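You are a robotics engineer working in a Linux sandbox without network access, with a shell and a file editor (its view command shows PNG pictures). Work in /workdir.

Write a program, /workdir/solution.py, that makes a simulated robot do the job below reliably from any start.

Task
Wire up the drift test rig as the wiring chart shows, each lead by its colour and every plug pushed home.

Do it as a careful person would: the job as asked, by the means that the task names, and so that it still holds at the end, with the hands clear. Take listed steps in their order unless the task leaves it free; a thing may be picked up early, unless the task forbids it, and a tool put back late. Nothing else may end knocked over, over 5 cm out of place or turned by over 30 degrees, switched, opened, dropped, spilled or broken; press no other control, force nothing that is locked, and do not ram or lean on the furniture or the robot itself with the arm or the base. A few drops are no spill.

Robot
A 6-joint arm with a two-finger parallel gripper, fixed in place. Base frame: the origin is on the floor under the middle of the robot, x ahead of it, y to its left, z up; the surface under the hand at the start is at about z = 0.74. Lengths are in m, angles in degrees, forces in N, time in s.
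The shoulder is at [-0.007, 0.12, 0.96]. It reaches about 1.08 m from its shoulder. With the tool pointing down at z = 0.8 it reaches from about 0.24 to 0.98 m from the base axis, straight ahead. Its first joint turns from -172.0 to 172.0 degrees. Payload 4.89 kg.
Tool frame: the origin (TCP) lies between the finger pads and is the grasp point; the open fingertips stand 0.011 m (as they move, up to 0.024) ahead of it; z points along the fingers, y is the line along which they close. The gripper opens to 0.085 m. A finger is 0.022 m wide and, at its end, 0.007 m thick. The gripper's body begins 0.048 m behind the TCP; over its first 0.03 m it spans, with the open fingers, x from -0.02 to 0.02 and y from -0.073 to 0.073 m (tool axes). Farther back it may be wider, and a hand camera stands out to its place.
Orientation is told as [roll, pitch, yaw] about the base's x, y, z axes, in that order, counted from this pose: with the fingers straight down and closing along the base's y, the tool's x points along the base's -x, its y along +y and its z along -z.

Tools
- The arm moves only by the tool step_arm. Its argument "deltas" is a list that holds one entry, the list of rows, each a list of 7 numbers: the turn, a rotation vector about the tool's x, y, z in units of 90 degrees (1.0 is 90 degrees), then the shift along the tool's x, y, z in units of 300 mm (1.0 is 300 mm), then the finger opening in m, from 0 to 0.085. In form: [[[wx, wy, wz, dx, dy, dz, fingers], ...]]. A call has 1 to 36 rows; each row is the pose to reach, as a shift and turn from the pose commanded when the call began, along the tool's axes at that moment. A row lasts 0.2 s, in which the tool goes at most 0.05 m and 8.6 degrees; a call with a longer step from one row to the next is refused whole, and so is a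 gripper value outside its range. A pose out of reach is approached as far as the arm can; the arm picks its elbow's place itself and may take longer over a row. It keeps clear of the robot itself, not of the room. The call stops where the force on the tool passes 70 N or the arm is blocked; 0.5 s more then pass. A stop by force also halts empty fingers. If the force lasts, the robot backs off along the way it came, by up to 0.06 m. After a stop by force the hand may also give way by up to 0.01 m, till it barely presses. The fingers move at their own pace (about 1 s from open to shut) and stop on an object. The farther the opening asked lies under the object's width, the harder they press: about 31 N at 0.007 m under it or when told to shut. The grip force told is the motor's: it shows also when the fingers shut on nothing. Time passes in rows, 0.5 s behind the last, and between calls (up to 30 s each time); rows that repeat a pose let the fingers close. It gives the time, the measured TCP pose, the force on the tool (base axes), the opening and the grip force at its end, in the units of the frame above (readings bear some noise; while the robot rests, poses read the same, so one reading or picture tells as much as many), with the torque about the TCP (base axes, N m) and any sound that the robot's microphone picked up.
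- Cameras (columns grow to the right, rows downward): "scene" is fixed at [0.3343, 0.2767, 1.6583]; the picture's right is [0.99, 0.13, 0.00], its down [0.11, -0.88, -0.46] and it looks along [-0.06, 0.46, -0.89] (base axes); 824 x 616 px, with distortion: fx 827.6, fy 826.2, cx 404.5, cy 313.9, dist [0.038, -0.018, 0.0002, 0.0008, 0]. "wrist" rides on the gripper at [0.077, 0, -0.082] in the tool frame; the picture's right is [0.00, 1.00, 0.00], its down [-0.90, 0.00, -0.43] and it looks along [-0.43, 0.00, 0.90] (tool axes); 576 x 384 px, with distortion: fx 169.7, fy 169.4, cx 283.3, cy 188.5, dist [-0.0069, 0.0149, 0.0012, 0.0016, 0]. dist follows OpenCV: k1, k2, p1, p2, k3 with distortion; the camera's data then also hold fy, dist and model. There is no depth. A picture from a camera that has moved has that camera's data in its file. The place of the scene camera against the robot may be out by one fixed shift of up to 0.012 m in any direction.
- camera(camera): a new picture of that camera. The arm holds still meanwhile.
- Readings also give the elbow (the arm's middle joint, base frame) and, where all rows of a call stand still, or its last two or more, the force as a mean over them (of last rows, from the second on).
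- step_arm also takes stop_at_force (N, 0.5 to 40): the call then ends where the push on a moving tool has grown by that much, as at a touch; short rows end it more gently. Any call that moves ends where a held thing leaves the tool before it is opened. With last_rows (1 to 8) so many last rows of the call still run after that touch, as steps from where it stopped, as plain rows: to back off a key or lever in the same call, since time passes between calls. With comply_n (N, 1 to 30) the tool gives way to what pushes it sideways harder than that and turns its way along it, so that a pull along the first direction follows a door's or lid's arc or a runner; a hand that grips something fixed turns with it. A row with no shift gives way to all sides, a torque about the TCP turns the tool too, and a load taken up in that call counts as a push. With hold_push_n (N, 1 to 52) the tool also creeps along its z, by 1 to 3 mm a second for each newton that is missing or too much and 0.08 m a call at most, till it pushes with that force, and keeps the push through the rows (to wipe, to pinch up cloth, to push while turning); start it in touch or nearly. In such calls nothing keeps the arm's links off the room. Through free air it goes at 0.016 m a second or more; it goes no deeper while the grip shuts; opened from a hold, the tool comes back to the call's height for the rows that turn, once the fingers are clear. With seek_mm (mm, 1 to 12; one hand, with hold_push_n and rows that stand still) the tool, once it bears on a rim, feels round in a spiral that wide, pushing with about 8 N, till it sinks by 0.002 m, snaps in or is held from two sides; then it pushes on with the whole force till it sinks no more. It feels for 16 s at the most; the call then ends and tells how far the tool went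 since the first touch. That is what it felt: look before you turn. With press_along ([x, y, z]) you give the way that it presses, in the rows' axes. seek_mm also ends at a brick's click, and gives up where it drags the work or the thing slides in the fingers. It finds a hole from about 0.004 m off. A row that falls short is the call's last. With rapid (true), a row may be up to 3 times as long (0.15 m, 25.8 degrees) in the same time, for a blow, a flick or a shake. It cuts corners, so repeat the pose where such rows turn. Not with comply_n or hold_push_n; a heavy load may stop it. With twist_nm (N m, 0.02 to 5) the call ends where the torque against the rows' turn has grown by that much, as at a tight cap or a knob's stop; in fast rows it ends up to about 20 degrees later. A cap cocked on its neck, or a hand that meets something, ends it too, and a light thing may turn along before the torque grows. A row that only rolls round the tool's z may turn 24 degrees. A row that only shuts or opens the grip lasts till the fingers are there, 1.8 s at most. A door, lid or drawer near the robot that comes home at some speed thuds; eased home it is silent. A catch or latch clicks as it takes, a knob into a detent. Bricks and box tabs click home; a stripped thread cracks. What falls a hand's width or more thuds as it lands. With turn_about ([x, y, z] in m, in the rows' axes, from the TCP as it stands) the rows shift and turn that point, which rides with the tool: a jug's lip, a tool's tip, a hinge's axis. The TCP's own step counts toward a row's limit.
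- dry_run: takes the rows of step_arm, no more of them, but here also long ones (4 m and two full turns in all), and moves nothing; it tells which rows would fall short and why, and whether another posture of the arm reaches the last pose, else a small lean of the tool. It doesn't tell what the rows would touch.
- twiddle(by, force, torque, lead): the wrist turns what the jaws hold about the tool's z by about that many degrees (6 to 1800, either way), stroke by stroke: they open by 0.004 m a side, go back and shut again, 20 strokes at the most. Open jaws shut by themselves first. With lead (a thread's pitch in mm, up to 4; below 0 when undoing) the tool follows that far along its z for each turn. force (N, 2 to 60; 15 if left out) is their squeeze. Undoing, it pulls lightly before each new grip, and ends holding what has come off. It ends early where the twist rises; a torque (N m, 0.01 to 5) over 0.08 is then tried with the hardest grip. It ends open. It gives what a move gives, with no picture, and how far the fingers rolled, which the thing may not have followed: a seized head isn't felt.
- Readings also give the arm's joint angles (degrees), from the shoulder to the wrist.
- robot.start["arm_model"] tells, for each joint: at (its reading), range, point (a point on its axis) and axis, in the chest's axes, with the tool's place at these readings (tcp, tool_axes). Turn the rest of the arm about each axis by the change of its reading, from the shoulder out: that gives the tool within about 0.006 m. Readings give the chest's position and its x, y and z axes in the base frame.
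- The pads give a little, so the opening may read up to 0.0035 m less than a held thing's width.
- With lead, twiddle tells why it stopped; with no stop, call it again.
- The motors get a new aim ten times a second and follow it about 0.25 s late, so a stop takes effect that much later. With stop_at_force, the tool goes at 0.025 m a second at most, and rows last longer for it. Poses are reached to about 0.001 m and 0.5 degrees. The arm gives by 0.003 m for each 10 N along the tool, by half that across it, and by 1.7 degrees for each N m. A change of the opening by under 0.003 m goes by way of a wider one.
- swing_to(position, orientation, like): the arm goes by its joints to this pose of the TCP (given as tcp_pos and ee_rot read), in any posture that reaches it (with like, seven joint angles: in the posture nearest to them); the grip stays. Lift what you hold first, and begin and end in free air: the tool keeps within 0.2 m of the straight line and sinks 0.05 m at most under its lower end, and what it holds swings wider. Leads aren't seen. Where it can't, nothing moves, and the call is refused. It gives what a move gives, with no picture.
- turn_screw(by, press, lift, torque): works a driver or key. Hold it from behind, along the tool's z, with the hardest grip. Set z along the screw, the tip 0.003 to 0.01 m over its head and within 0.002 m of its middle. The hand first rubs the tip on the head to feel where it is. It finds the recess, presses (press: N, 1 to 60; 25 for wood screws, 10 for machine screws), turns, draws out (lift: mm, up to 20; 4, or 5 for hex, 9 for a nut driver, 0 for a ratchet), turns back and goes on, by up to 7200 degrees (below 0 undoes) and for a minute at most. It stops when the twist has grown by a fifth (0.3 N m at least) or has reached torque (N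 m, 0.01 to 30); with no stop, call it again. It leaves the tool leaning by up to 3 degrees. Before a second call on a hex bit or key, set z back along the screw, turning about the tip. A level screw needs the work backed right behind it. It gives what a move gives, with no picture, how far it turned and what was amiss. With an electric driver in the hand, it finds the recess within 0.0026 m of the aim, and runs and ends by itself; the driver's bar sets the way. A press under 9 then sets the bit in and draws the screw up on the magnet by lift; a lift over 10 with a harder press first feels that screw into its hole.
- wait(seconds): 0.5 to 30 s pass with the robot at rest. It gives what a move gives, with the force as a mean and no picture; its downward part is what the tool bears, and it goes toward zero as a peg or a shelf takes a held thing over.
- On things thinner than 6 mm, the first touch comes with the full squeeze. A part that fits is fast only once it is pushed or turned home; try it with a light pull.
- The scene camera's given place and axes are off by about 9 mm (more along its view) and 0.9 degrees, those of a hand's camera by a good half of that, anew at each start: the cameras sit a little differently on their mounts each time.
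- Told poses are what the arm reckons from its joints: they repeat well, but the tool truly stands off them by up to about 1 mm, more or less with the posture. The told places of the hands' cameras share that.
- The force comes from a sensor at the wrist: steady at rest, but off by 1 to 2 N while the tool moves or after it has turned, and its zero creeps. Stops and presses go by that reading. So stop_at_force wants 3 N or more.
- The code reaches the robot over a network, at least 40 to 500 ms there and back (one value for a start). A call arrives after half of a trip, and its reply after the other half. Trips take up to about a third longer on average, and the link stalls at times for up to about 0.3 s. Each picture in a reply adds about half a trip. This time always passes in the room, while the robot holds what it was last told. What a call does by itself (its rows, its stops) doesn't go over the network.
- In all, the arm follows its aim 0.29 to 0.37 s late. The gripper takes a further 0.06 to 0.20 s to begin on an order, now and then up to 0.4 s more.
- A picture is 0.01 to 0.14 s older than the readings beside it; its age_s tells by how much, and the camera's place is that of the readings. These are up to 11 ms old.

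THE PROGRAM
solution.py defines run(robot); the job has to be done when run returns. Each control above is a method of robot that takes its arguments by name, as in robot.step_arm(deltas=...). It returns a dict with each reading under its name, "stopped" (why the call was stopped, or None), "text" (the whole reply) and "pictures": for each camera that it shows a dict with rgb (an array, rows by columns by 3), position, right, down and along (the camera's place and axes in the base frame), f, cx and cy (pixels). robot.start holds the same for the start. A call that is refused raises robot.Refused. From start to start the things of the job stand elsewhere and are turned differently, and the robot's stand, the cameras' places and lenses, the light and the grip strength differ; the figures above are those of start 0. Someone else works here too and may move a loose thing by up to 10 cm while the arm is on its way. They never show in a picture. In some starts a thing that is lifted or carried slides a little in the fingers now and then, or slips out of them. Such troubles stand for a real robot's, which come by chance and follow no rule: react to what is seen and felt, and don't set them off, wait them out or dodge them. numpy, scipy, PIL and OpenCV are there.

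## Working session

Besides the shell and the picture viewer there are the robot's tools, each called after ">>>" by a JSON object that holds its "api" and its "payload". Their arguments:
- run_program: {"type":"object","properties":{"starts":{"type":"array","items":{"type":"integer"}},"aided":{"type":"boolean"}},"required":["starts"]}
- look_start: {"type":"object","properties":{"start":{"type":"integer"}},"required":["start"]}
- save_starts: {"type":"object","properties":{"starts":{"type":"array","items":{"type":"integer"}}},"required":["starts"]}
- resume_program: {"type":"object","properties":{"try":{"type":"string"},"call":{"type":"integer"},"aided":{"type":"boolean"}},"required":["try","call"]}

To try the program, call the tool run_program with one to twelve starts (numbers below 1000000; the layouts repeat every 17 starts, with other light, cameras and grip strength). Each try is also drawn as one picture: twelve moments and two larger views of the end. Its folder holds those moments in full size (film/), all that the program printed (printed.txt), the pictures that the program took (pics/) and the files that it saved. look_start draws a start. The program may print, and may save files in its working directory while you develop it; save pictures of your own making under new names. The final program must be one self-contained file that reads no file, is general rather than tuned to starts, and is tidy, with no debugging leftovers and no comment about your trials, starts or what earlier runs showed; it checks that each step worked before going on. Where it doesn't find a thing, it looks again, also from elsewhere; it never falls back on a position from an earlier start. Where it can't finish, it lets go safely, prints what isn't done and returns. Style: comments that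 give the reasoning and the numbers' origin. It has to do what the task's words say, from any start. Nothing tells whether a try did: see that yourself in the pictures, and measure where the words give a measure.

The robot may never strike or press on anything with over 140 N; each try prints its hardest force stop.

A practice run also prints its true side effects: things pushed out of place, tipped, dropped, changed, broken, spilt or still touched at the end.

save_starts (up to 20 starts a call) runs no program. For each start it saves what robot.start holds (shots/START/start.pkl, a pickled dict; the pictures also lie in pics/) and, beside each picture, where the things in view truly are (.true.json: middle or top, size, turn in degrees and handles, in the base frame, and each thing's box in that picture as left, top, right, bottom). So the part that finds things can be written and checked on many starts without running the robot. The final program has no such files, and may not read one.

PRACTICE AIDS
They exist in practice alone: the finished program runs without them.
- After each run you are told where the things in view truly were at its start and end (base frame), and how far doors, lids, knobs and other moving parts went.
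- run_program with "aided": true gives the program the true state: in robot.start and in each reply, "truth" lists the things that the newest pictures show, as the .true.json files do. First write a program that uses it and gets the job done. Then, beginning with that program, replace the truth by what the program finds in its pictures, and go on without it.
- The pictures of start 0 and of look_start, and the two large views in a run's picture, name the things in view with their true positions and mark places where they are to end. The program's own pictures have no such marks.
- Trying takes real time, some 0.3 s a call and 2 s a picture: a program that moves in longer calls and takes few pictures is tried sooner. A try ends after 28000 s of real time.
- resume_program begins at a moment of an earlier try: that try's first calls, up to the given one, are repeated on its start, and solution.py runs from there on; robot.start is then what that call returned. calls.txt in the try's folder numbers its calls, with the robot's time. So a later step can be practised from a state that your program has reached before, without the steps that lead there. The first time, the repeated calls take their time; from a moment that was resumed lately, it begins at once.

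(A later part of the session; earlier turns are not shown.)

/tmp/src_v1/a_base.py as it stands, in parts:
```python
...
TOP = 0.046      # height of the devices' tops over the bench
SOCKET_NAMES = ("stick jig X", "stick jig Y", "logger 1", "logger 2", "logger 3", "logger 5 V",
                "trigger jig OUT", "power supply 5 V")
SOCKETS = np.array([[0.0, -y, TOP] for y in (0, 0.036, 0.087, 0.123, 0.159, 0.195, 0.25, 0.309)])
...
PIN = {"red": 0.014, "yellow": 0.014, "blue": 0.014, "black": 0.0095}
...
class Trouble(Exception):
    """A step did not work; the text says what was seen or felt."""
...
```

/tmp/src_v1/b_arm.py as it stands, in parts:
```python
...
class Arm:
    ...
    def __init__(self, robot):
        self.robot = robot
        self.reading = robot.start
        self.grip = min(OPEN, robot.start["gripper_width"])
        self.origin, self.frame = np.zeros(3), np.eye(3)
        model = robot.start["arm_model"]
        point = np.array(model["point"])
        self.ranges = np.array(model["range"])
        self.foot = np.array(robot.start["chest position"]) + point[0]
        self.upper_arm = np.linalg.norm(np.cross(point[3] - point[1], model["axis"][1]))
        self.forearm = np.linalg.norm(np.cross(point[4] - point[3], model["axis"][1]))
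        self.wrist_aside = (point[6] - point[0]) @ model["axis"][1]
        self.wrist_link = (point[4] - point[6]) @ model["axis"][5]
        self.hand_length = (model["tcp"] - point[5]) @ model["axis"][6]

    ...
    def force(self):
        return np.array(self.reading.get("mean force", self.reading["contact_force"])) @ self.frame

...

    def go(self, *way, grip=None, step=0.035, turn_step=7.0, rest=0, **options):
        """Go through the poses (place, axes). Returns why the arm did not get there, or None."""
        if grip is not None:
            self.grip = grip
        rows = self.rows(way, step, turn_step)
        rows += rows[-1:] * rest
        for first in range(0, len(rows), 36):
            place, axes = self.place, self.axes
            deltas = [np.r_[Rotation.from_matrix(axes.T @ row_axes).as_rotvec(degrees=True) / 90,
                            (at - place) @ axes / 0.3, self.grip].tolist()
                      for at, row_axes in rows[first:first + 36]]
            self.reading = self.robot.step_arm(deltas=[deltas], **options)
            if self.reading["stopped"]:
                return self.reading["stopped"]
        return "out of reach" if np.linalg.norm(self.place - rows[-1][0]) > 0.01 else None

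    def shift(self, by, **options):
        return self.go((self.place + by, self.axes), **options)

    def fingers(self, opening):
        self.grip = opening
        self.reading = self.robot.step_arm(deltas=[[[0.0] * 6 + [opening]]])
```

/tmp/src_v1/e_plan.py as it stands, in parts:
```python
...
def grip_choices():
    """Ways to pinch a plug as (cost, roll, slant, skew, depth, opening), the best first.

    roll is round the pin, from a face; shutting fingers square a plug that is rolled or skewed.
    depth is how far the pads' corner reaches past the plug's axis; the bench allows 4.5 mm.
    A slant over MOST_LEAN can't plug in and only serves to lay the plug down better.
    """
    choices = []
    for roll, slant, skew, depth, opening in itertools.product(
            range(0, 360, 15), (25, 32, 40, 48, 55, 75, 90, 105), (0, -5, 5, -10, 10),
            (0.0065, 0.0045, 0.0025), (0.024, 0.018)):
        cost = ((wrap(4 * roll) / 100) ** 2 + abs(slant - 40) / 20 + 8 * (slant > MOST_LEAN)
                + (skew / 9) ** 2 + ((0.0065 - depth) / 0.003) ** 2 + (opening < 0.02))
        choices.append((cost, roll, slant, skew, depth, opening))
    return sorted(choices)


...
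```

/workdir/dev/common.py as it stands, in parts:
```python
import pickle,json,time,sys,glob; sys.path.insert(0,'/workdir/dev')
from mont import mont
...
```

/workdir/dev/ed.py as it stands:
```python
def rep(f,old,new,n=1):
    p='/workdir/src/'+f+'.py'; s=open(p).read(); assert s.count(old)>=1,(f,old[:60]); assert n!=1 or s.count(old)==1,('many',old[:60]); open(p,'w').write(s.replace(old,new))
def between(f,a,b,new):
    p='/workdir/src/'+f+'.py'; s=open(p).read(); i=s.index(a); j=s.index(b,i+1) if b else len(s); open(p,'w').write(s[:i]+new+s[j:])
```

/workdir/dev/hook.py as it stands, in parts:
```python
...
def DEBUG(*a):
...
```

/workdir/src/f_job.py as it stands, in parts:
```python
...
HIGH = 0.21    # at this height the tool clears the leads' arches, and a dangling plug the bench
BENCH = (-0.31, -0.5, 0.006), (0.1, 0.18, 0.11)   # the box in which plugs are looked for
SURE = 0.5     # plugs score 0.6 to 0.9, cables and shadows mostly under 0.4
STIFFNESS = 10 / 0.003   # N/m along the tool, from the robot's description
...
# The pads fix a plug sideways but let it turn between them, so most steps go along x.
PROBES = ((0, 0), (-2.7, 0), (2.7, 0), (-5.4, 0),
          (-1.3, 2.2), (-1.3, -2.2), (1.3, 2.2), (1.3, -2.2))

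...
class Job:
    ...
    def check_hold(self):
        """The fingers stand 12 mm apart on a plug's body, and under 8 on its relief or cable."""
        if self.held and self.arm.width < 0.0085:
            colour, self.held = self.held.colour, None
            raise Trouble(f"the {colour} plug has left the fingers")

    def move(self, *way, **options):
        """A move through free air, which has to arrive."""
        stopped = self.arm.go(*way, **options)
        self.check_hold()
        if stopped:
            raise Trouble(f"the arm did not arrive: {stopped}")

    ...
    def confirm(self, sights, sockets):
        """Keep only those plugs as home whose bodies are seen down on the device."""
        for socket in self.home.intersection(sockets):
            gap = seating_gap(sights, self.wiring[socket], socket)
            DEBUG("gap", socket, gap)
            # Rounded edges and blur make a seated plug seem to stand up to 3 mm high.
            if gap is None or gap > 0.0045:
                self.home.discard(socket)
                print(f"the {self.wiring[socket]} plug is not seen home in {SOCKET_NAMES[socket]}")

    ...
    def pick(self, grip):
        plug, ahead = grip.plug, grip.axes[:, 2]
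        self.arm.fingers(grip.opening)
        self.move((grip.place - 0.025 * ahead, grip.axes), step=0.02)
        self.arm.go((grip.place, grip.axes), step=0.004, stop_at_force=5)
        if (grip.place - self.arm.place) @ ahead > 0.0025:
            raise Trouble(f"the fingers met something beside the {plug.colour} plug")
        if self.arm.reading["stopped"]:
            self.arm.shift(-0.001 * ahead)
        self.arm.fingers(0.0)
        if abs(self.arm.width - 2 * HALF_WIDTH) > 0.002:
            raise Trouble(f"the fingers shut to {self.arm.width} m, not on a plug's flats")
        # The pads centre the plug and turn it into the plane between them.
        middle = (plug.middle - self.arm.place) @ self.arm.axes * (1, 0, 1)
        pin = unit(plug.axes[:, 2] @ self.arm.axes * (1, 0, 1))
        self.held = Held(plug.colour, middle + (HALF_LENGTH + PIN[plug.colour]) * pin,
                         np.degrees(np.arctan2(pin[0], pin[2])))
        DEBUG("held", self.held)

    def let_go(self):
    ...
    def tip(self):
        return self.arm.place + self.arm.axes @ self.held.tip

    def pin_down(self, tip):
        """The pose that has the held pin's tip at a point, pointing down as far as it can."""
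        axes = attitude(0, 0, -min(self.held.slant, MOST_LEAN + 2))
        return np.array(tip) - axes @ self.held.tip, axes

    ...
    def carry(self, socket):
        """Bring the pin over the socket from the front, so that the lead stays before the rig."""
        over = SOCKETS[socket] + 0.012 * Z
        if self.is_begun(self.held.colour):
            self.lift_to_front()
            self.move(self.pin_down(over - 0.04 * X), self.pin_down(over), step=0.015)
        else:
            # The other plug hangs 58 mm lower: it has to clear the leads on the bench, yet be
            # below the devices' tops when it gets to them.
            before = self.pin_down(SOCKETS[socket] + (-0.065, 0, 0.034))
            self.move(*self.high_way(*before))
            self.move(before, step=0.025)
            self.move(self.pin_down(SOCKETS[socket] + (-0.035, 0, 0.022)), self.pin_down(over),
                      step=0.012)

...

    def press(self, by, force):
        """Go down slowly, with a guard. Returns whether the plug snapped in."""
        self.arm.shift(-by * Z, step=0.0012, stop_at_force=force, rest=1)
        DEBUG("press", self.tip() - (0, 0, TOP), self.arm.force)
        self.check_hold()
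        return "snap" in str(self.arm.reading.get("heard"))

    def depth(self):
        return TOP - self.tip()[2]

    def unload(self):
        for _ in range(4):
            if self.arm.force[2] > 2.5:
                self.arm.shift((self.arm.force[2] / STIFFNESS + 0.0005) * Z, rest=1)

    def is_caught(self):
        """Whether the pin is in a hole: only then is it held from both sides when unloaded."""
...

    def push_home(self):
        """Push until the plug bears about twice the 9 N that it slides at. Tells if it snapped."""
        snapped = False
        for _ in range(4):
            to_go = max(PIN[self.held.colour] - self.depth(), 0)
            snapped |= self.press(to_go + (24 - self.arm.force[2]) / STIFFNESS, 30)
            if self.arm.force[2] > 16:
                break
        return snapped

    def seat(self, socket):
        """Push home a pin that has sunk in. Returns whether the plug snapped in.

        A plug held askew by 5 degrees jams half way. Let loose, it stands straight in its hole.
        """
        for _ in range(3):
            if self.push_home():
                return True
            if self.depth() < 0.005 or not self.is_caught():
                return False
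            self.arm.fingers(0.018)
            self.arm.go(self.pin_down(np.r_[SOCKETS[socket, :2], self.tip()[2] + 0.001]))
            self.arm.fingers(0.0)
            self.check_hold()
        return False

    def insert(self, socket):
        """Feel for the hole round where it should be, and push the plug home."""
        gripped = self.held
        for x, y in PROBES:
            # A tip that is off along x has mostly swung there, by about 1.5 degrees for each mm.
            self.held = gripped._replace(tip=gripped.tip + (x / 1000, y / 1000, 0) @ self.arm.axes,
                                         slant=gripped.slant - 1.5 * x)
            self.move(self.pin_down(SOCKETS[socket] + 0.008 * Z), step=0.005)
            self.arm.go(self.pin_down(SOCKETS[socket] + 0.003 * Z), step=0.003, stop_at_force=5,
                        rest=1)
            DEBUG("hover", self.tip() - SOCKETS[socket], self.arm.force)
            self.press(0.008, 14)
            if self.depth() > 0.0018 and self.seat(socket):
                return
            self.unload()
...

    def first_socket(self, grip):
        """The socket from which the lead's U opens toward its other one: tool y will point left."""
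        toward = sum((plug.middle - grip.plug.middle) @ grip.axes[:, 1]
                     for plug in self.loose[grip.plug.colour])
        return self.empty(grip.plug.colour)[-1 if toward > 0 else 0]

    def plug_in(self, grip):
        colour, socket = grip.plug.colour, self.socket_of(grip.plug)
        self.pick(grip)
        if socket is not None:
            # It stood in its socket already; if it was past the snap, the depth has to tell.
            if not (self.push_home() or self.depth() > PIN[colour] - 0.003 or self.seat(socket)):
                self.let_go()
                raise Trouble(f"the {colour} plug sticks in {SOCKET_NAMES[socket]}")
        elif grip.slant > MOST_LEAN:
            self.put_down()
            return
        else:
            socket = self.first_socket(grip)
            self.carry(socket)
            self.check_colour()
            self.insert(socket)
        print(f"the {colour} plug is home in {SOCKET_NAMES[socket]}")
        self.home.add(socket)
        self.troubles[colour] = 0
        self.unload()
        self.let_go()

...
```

```bash
cd /workdir && for r in 010_start11 010_start1 010_start6; do echo == $r; awk '/> held.*black/{p=1} /> held.*(red|blue|yellow)/{p=0} p' runs/$r/out.txt | grep "> hover\|> press\|snap\|home in\|> held\|trying" | cut -c1-170; done; echo; grep -n "> press\|snap\|home in\|> held\|caught" runs/010_start0/out.txt | sed -n 22,48p | cut -c1-200
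```

```text
== 010_start11
  > held Held(colour='black', tip=array([0.0097, 0.    , 0.0422]), slant=np.float64(39.9)) true-belief [ 2.5 -0.2  0.1] tilt 90
  > hover [-0.0009 -0.0002  0.0028] [ 0.1415  0.2828 -0.2   ] true-belief [ 0.4 -0.1 -1.9] tilt 2
  > press [ 0.0006 -0.1948 -0.0015] [0.4247 1.5555 5.8   ] true-belief [ 0.5 -0.4 -1.6] tilt 1
  > hover [-0.0002  0.0001  0.0027] [-0.2828  0.0001 -0.2   ] true-belief [ 1.7  0.4 -1.8] tilt 4
  > press [-0.0007 -0.1948  0.0003] [-2.6169 -2.3327  9.5   ] true-belief [ 2.5  0.3 -2.4] tilt 4
  > hover [-0.0005  0.0003  0.0023] [ 0.6363 -0.2123  0.3   ] true-belief [-0.8  0.1 -2.4] tilt 4
  > press [-0.0001 -0.1946  0.0013] [-2.1919  0.4956 11.6   ] true-belief [-0.9  0.1 -1.4] tilt 4
  > hover [-0.0004 -0.001   0.0033] [-0.4243 -0.1413  0.2   ] true-belief [ 3.5  0.  -2.5] tilt 8
  > press [-0.0001 -0.196   0.0022] [-1.4143 -0.141  12.    ] true-belief [ 3.5 -0.  -2.3] tilt 9
  > hover [0.0004 0.0006 0.0033] [-0.3536 -0.0706  0.6   ] true-belief [ 0.5 -2.2 -3.4] tilt 2
  > press [ 0.0004 -0.1935  0.002 ] [-1.8376  3.2532 12.7   ] true-belief [ 1.5 -2.3 -4.1] tilt 3
  > hover [ 0.0002 -0.0004  0.003 ] [ 0.2827 -0.4243  0.3   ] true-belief [ 1.5  2.3 -4.1] tilt 2
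  > press [ 0.0003 -0.1958  0.0013] [-3.8196 -4.383  10.6   ] true-belief [ 0.9  1.9 -3.5] tilt 1
  > hover [ 0.     -0.0001  0.0033] [-0.4244 -0.5656  0.1   ] true-belief [-1.4 -2.3 -3.4] tilt 4
  > press [ 0.0005 -0.1945  0.0025] [-2.0506 -0.0701 12.    ] true-belief [-0.9 -2.1 -2.7] tilt 3
  > hover [-0.0006  0.0003  0.0037] [-0.5656  0.283  -0.2   ] true-belief [-0.6  1.7 -3.8] tilt 4
  > press [-0.0005 -0.1947  0.0029] [-1.8384  0.2834 11.2   ] true-belief [-0.4  1.7 -3. ] tilt 3
trying again: the black plug does not go into logger 5 V
  > held Held(colour='black', tip=array([0.0091, 0.    , 0.0419]), slant=np.float64(39.88868057469875)) true-belief [ 1.8 -0.6  0.1] tilt 90
  > hover [-0.0001  0.0003  0.0031] [-0.0002 -0.7071 -0.1   ] true-belief [ 0.3 -0.4 -1.2] tilt 1
  > press [ 0.0004 -0.3082 -0.002 ] [1.9805 2.2622 5.2   ] true-belief [ 0.7 -0.2 -1.1] tilt 1
   ! #376 t=618.7 press<push_home<seat<insert [0.651, 0.5283, 0.8154] [0.1, -41.0, 45.1] F [-2.2, 1.7, 19.4] w 0.0119 32.0 q7 -12.6  {'heard': 'snap'}
  > press [ 0.0005 -0.3081 -0.008 ] [-0.3528  2.7578 19.4   ] true-belief [ 0.7 -0.3 -1.1] tilt 2
the black plug is home in power supply 5 V
  > held Held(colour='black', tip=array([0.011 , 0.    , 0.0395]), slant=np.float64(39.57417707397099)) true-belief [ 1.  -0.7 -0.2] tilt 23
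  > hover [-0.0002  0.0003  0.0028] [-0.     -0.1414  0.4   ] true-belief [0.5 0.  0.1] tilt 0
  > press [-0.0002 -0.1945 -0.0026] [1.4147 1.6967 4.9   ] true-belief [ 0.6 -0.1  0.5] tilt 1
   ! #404 t=659.6 press<push_home<seat<insert [0.5726, 0.6108, 0.8136] [-0.3, -40.6, 45.4] F [-2.2, -1.3, 13.7] w 0.0119 31.9 q7 -4.7  {'heard': 'snap'}
  > press [ 0.0001 -0.1945 -0.0094] [-2.4747  0.6371 13.7   ] true-belief [ 0.4 -0.1  0.3] tilt 1
  > press [ 0.0001 -0.1945 -0.0094] [-2.6162  0.4957 19.    ] true-belief [ 0.5 -0.1  0.3] tilt 1
the black plug is home in logger 5 V
== 010_start1
  > held Held(colour='black', tip=array([0.0095, 0.    , 0.042 ]), slant=np.float64(39.876345128400175)) true-belief [ 2.6 -0.2 -0.2] tilt 90
  > hover [ 0.0001 -0.0002  0.0029] [-0.0002  0.1414 -0.1   ] true-belief [ 0.3 -0.4 -2.4] tilt 1
  > press [ 0.0005 -0.3088 -0.0016] [-0.6375  0.7769  5.9   ] true-belief [ 0.7 -0.  -2.8] tilt 1
  > hover [ 0.0011 -0.0002  0.0032] [-0.6361 -0.213   0.3   ] true-belief [ 1.5  0.5 -2.7] tilt 5
  > press [ 0.0008 -0.3091  0.0012] [-1.9799 -0.0028  9.6   ] true-belief [ 2.   0.4 -2.7] tilt 6
  > hover [ 0.0005 -0.0001  0.0032] [0.1412 0.1416 0.5   ] true-belief [-1.   0.4 -2.7] tilt 3
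  > press [ 0.0018 -0.3091 -0.0017] [3.6047 1.0658 4.8   ] true-belief [-0.6  0.4 -1.8] tilt 0
  > hover [0.0004 0.001  0.0038] [ 0.0008 -0.5657  0.2   ] true-belief [ 2.6  0.1 -1.3] tilt 12
  > press [ 0.0006 -0.3082  0.0003] [-1.1324  0.7055  7.8   ] true-belief [ 2.7  0.2 -0.8] tilt 12
  > hover [ 0.0006 -0.0001  0.0028] [-0.3537  0.0702  0.2   ] true-belief [ 1.  -1.7 -2.3] tilt 5
  > press [ 0.0008 -0.3092  0.0016] [-1.486   0.7757  9.8   ] true-belief [ 1.1 -1.6 -2.1] tilt 6
  > hover [ 0.0006 -0.0003  0.0023] [-0.3535 -0.0712 -0.1   ] true-belief [ 1.1  2.7 -2.8] tilt 6
  > press [ 0.0005 -0.3094  0.0016] [-1.2028  0.4932 12.1   ] true-belief [ 1.4  2.7 -3.1] tilt 6
  > hover [ 0.0002 -0.0002  0.0026] [-0.4243 -0.0006  0.7   ] true-belief [ 0.1 -1.7 -2.1] tilt 2
  > press [ 0.0003 -0.3076 -0.0019] [0.3514 1.4854 6.1   ] true-belief [ 0.1 -1.8 -2.5] tilt 3
   ! #270 t=454.7 press<push_home<seat<insert [0.6522, 0.5988, 0.8178] [0.4, -38.8, 45.1] F [-4.7, 0.4, 18.7] w 0.012 26.7 q7 -8.6  {'heard': 'snap'}
  > press [ 0.0007 -0.3072 -0.0072] [-3.0457  3.6019 18.7   ] true-belief [-0.1 -2.1 -2.3] tilt 3
the black plug is home in power supply 5 V
  > held Held(colour='black', tip=array([ 0.014 , -0.    ,  0.0406]), slant=np.float64(47.95395153673288)) true-belief [ 1.5 -0.2 -1.2] tilt 19
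  > hover [-0.0002 -0.0001  0.0031] [ 0.0708 -0.0706  0.    ] true-belief [ 1.  -0.5 -0.6] tilt 2
  > press [-0.0003 -0.1941 -0.0025] [-3.2551  1.6924  5.4   ] true-belief [ 0.4 -0.8 -1. ] tilt 1
   ! #298 t=495.1 press<push_home<seat<insert [0.5694, 0.6792, 0.8145] [0.1, -48.7, 44.7] F [-3.7, -2.0, 13.6] w 0.012 26.9 q7 -0.6  {'heard': 'snap'}
  > press [-0.0001 -0.1944 -0.0091] [-4.0322  1.1963 13.6   ] true-belief [ 0.5 -0.5 -0.4] tilt 2
  > press [ 0.0006 -0.1946 -0.0093] [-4.6681  0.8418 19.1   ] true-belief [-0.  -0.3 -0.2] tilt 1
the black plug is home in logger 5 V
== 010_start6
  > held Held(colour='black', tip=array([ 0.0098, -0.    ,  0.042 ]), slant=np.float64(39.599654582757076)) true-belief [ 0.9 -0.2 -0.9] tilt 90
  > hover [-0.0003 -0.0003  0.0026] [-0.0001  0.1414 -0.2   ] true-belief [ 0.5 -0.5 -1.7] tilt 1
  > press [-0.0002 -0.3099 -0.0017] [-0.4929 -3.7479  5.7   ] true-belief [-0.1 -0.7 -2.4] tilt 0
  > hover [-0.0007 -0.0001  0.0032] [-0.1413 -0.1415 -0.2   ] true-belief [ 1.6 -0.1 -2.3] tilt 3
  > press [-0.0007 -0.3091 -0.0003] [-3.8895  0.7756  8.9   ] true-belief [ 1.8 -0.  -1.9] tilt 4
  > hover [ 0.0003 -0.0008  0.0032] [-0.2827 -0.283  -0.1   ] true-belief [-0.6 -0.7 -2.3] tilt 5
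  > press [ 0.0013 -0.3099 -0.0029] [0.7777 0.2126 4.7   ] true-belief [-0.1 -0.7 -1.2] tilt 2
   ! #258 t=429.9 press<push_home<seat<insert [0.5466, 0.5655, 0.8178] [0.0, -36.7, 45.2] F [-1.8, -1.2, 17.0] w 0.0119 44.3 q7 -6.2  {'heard': 'snap'}
  > press [ 0.0012 -0.3098 -0.0089] [-2.1216  0.4231 17.    ] true-belief [-0.5  0.  -1.2] tilt 1
the black plug is home in power supply 5 V
  > held Held(colour='black', tip=array([0.0146, 0.    , 0.0381]), slant=np.float64(47.90941879966152)) true-belief [ 0.4 -0.3 -1.5] tilt 21
  > hover [0.0006 0.0006 0.0026] [-0.071   0.4949 -0.2   ] true-belief [ 1.1 -0.7 -0.7] tilt 1
  > press [-0.0002 -0.1958 -0.0022] [-2.6151 -2.1935  5.4   ] true-belief [ 0.5 -0.8 -1.9] tilt 1
   ! #286 t=470.6 press<push_home<seat<insert [0.4654, 0.6459, 0.8139] [0.4, -48.9, 44.5] F [-1.5, -4.7, 16.7] w 0.0119 43.9 q7 2.7  {'heard': 'snap'}
  > press [-0.0002 -0.1955 -0.0091] [-4.3828 -2.2652 16.7   ] true-belief [ 0.8 -1.1 -1.1] tilt 0
the black plug is home in logger 5 V

220:  > held Held(colour='red', tip=array([0.0116, 0.    , 0.0454]), slant=np.float64(39.500124206342704)) true-belief [ 1.5 -1.   0.2] tilt 90
230:  > press [ 0.0006  0.0003 -0.0026] [2.2638 1.6956 4.4   ] true-belief [-0.3 -0.4 -1.7] tilt 0
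232:  > press [ 0.0009  0.0001 -0.0101] [-2.6178 -2.4732 20.2   ] true-belief [-0.2 -0.2 -2.2] tilt 1
233:   . #157 t=272.4 unload<is_caught<seat<insert [0.292, 0.8179, 0.8179] [0.5, -40.3, 44.9] F [-0.2, -0.4, 9.1] w 0.012 31.2 q7 19.1  
234:   . #158 t=273.6 unload<is_caught<seat<insert [0.2919, 0.8181, 0.818] [0.2, -40.1, 45.0] F [1.9, 0.9, 4.0] w 0.012 31.0 q7 19.1  
235:   . #159 t=274.7 unload<is_caught<seat<insert [0.2921, 0.8181, 0.8181] [0.5, -40.0, 45.0] F [0.5, 2.9, 1.9] w 0.012 30.7 q7 19.0  
236:   . #160 t=276.3 is_caught<seat<insert<plug_in [0.292, 0.8183, 0.8181] [-0.1, -39.9, 44.8] F [5.4, -1.4, 2.2] w 0.012 30.8 q7 19.5  
237:   . #161 t=278.1 is_caught<seat<insert<plug_in [0.2923, 0.8178, 0.8181] [0.9, -39.9, 44.7] F [-0.6, 5.0, 2.2] w 0.012 31.1 q7 19.2  
238:   . #162 t=279.7 is_caught<seat<insert<plug_in [0.292, 0.8181, 0.8182] [0.4, -39.9, 44.8] F [2.3, 1.8, 2.2] w 0.012 30.9 q7 19.3  
239:  > caught [[ 2.3945 -4.1098  2.05  ]; [3.1137 3.9437 2.3   ]; [ 2.8213 -0.122   2.39  ]] 
243:   ! #166 t=287.0 press<push_home<seat<insert [0.2912, 0.8171, 0.8166] [0.6, -40.6, 44.5] F [-0.1, -2.5, 18.2] w 0.012 31.0 q7 19.4  {'heard': 'snap'}
244:  > press [-0.0001 -0.0001 -0.0112] [-1.8395 -1.6959 18.2   ] true-belief [ 0.7 -0.  -2.1] tilt 2
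245:the red plug is home in stick jig X
273:  > held Held(colour='red', tip=array([0.0192, 0.    , 0.0427]), slant=np.float64(54.95232571156978)) true-belief [-0.5  1.8  0.3] tilt 44
282:  > press [ 0.     -0.0887 -0.004 ] [-0.2836 -1.2726  3.    ] true-belief [ 1.5  0.5 -0.2] tilt 3
283:   ! #193 t=332.8 press<push_home<seat<insert [0.3504, 0.7529, 0.8116] [0.0, -55.8, 45.0] F [0.0, -2.5, 12.4] w 0.0123 30.7 q7 11.0  {'heard': 'snap'}
284:  > press [ 0.0001 -0.0876 -0.014 ] [-1.7689 -1.7667 12.4   ] true-belief [1.  0.4 0.8] tilt 1
286:  > press [ 0.0002 -0.0873 -0.0142] [-3.1108  0.7091 19.8   ] true-belief [1.1 0.1 1. ] tilt 1
287:the red plug is home in logger 1
316:  > held Held(colour='blue', tip=array([ 0.018 , -0.    ,  0.0412]), slant=np.float64(47.84084856169855)) true-belief [ 0.9  0.2 -0.7] tilt 24
326:  > press [-0.0012 -0.2499 -0.0038] [-3.5355  0.0022  3.3   ] true-belief [ 1.9  0.1 -0.4] tilt 0
327:   ! #225 t=379.9 press<push_home<seat<insert [0.4685, 0.6412, 0.8131] [0.2, -48.6, 44.9] F [-3.2, -5.3, 15.6] w 0.012 30.4 q7 2.1  {'heard': 'snap'}
328:  > press [-0.0011 -0.25   -0.0134] [-6.0113 -1.4812 15.6   ] true-belief [ 1.3 -0.6  0.2] tilt 1
330:  > press [-0.0009 -0.25   -0.0135] [-6.0106 -0.3498 21.    ] true-belief [ 1.3 -0.6  0.2] tilt 1
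331:the blue plug is home in trigger jig OUT
359:  > held Held(colour='blue', tip=array([0.02  , 0.    , 0.0407]), slant=np.float64(54.8586474463596)) true-belief [ 1.2 -2.2 -0.4] tilt 64
368:  > press [ 0.0004 -0.1592  0.0008] [-0.3532  0.6366 11.2   ] true-belief [ 2.8 -1.1 -1.1] tilt 4
```

```bash
cd /workdir && cat dev/ed.py && cat > /tmp/e.py <<'EOF'
import sys; sys.path.insert(0,'/workdir/dev')
from ed import rep, between
A='src/b_arm.py'; J='src/f_job.py'; P='src/e_plan.py'
rep(A,'''        self.reading = robot.start
''','''        self.reading = robot.start
        self.sounds = ""   # what the microphone has picked up since this was last cleared
''')
rep(A,'''    def go(self, *way''','''    def step(self, deltas, **options):
        self.reading = self.robot.step_arm(deltas=[deltas], **options)
        self.sounds += str(self.reading.get("heard", ""))

    def go(self, *way''')
rep(A,'''            self.reading = self.robot.step_arm(deltas=[deltas], **options)
            if self''','''            self.step(deltas, **options)
            if self''')
rep(A,'''        self.reading = self.robot.step_arm(deltas=[[[0.0] * 6 + [opening]]])''','''        self.step([[0.0] * 6 + [opening]])''')
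rep(P,'(skew / 9) ** 2','(skew / 5) ** 2')
rep(J,'''PROBES = ((0, 0), (-2.7, 0), (2.7, 0), (-5.4, 0),
          (-1.3, 2.2), (-1.3, -2.2), (1.3, 2.2), (1.3, -2.2))''','''PROBES = ((0, 0), (2.7, 0), (-2.7, 0), (1.3, -2.3), (1.3, 2.3),
          (-1.3, -2.3), (-1.3, 2.3), (5.4, 0), (-5.4, 0))''')
rep(J,'''        # The pads centre the plug and turn it into the plane between them.
        middle = (plug.middle - self.arm.place) @ self.arm.axes * (1, 0, 1)
''','''        # The pads centre the plug and turn it into the plane between them. Touching down shows
        # that it then sits about 1.3 mm farther along the fingers than it was seen.
        middle = (plug.middle - self.arm.place) @ self.arm.axes * (1, 0, 1) + 0.0013 * Z
''')
rep(J,'''        DEBUG("held", self.held)
''','''        self.arm.sounds = ""
        DEBUG("held", self.held)
''')
rep(J,'gap > 0.0045','gap > 0.0035')
rep(J,'over = SOCKETS[socket] + 0.012 * Z','over = SOCKETS[socket] + HOVER * Z')
rep(J,'''BENCH = (''','''HOVER = 0.013  # a pin is moved about this high over the devices, in case it has slid down a little
BENCH = (''')
between(J,'    def press(self, by, force):','    def depth(self):','''    def press(self, by, force):
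        """Go down slowly, until the push has grown by that force at the most."""
        self.arm.shift(-by * Z, step=0.0012, stop_at_force=force, rest=1)
        DEBUG("press", self.tip() - (0, 0, TOP), self.arm.force)
        self.check_hold()

    def has_snapped(self):
        """A socket's spring is heard to take the pin 2 mm before it is home."""
        return "snap" in self.arm.sounds

''')
between(J,'    def push_home(self):','    def first_socket','''    def push_home(self):
        """Push until the plug bears twice the 9 N that it slides at."""
        for _ in range(4):
            to_go = max(PIN[self.held.colour] - self.depth(), 0)
            self.press(to_go + (25 - self.arm.force[2]) / STIFFNESS, 30)
            if self.arm.force[2] > 18:
                break

    def seat(self, socket):
        """Push home a pin that has sunk in. Returns whether the plug snapped in.

        A plug held askew by 5 degrees jams half way. Let loose, it stands straight in its hole.
        """
        for _ in range(3):
            self.push_home()
            if self.has_snapped() or self.depth() < 0.005 or not self.is_caught():
                break
            self.arm.fingers(0.018)
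            self.arm.go(self.pin_down(np.r_[SOCKETS[socket, :2], self.tip()[2] + 0.001]))
            self.arm.fingers(0.0)
            self.check_hold()
        return self.has_snapped()

    def insert(self, socket):
        """Feel for the hole round where it should be, and push the plug home."""
        gripped, slid = self.held, 0.0
        for x, y in PROBES:
            # A tip that is off along x has mostly swung there, by about 1.5 degrees for each mm.
            off = (x / 1000, y / 1000, -slid) @ self.arm.axes
            self.held = gripped._replace(tip=gripped.tip + off, slant=gripped.slant - 1.5 * x)
            self.move(self.pin_down(SOCKETS[socket] + HOVER * Z), step=0.005)
            self.arm.go(self.pin_down(SOCKETS[socket] + 0.003 * Z), step=0.003, stop_at_force=5,
                        rest=1)
            DEBUG("hover", self.tip() - SOCKETS[socket], self.arm.force)
            # The arm gives, so of 12 mm the tip goes 8 into a hole, but only 3 to the top.
            before = self.depth()
            self.press(0.012, 14)
            if (self.has_snapped() or self.depth() - before > 0.006) and self.seat(socket):
                return
            self.unload()
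            slid += max(-self.depth(), 0)
            self.move((self.arm.place + (max(self.depth(), 0) + 0.008) * Z, self.arm.axes),
                      step=0.004)
        raise Trouble(f"the {gripped.colour} plug does not go into {SOCKET_NAMES[socket]}")

''')
rep(J,'''            if not (self.push_home() or self.depth() > PIN[colour] - 0.003 or self.seat(socket)):
''','''            self.push_home()
            if self.depth() < PIN[colour] - 0.002 and not self.seat(socket):
''')
EOF
python3 /tmp/e.py && dev/build.sh && sed -n '/def press/,/def first_socket/p' src/f_job.py | head -30
```

```text
def rep(f,old,new,n=1):
    p='/workdir/src/'+f+'.py'; s=open(p).read(); assert s.count(old)>=1,(f,old[:60]); assert n!=1 or s.count(old)==1,('many',old[:60]); open(p,'w').write(s.replace(old,new))
def between(f,a,b,new):
    p='/workdir/src/'+f+'.py'; s=open(p).read(); i=s.index(a); j=s.index(b,i+1) if b else len(s); open(p,'w').write(s[:i]+new+s[j:])Traceback (most recent call last):
  File "/tmp/e.py", line 4, in <module>
    rep(A,'''        self.reading = robot.start
    ~~~^^^^^^^^^^^^^^^^^^^^^^^^^^^^^^^^^^^^^^^^
    ''','''        self.reading = robot.start
    ^^^^^^^^^^^^^^^^^^^^^^^^^^^^^^^^^^^^^^^^^
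            self.sounds = ""   # what the microphone has picked up since this was last cleared
            ^^^^^^^^^^^^^^^^^^^^^^^^^^^^^^^^^^^^^^^^^^^^^^^^^^^^^^^^^^^^^^^^^^^^^^^^^^^^^^^^^^
    ''')
    ^^^^
  File "/workdir/dev/ed.py", line 2, in rep
    p='/workdir/src/'+f+'.py'; s=open(p).read(); assert s.count(old)>=1,(f,old[:60]); assert n!=1 or s.count(old)==1,('many',old[:60]); open(p,'w').write(s.replace(old,new))
                                 ~~~~^^^
FileNotFoundError: [Errno 2] No such file or directory: '/workdir/src/src/b_arm.py.py'
```

```bash
cd /workdir && sed -i "s#A='src/b_arm.py'; J='src/f_job.py'; P='src/e_plan.py'#A='b_arm'; J='f_job'; P='e_plan'#; s#(5.4, 0), (-5.4, 0))'''#(5.4, 0), (-5.4, 0), (0, 0))'''#" /tmp/e.py && python3 /tmp/e.py && dev/build.sh && grep -n -A2 "^PROBES" src/f_job.py
```

```text
1324 solution.py
12:PROBES = ((0, 0), (2.7, 0), (-2.7, 0), (1.3, -2.3), (1.3, 2.3),
13-          (-1.3, -2.3), (-1.3, 2.3), (5.4, 0), (-5.4, 0), (0, 0))
14-
```

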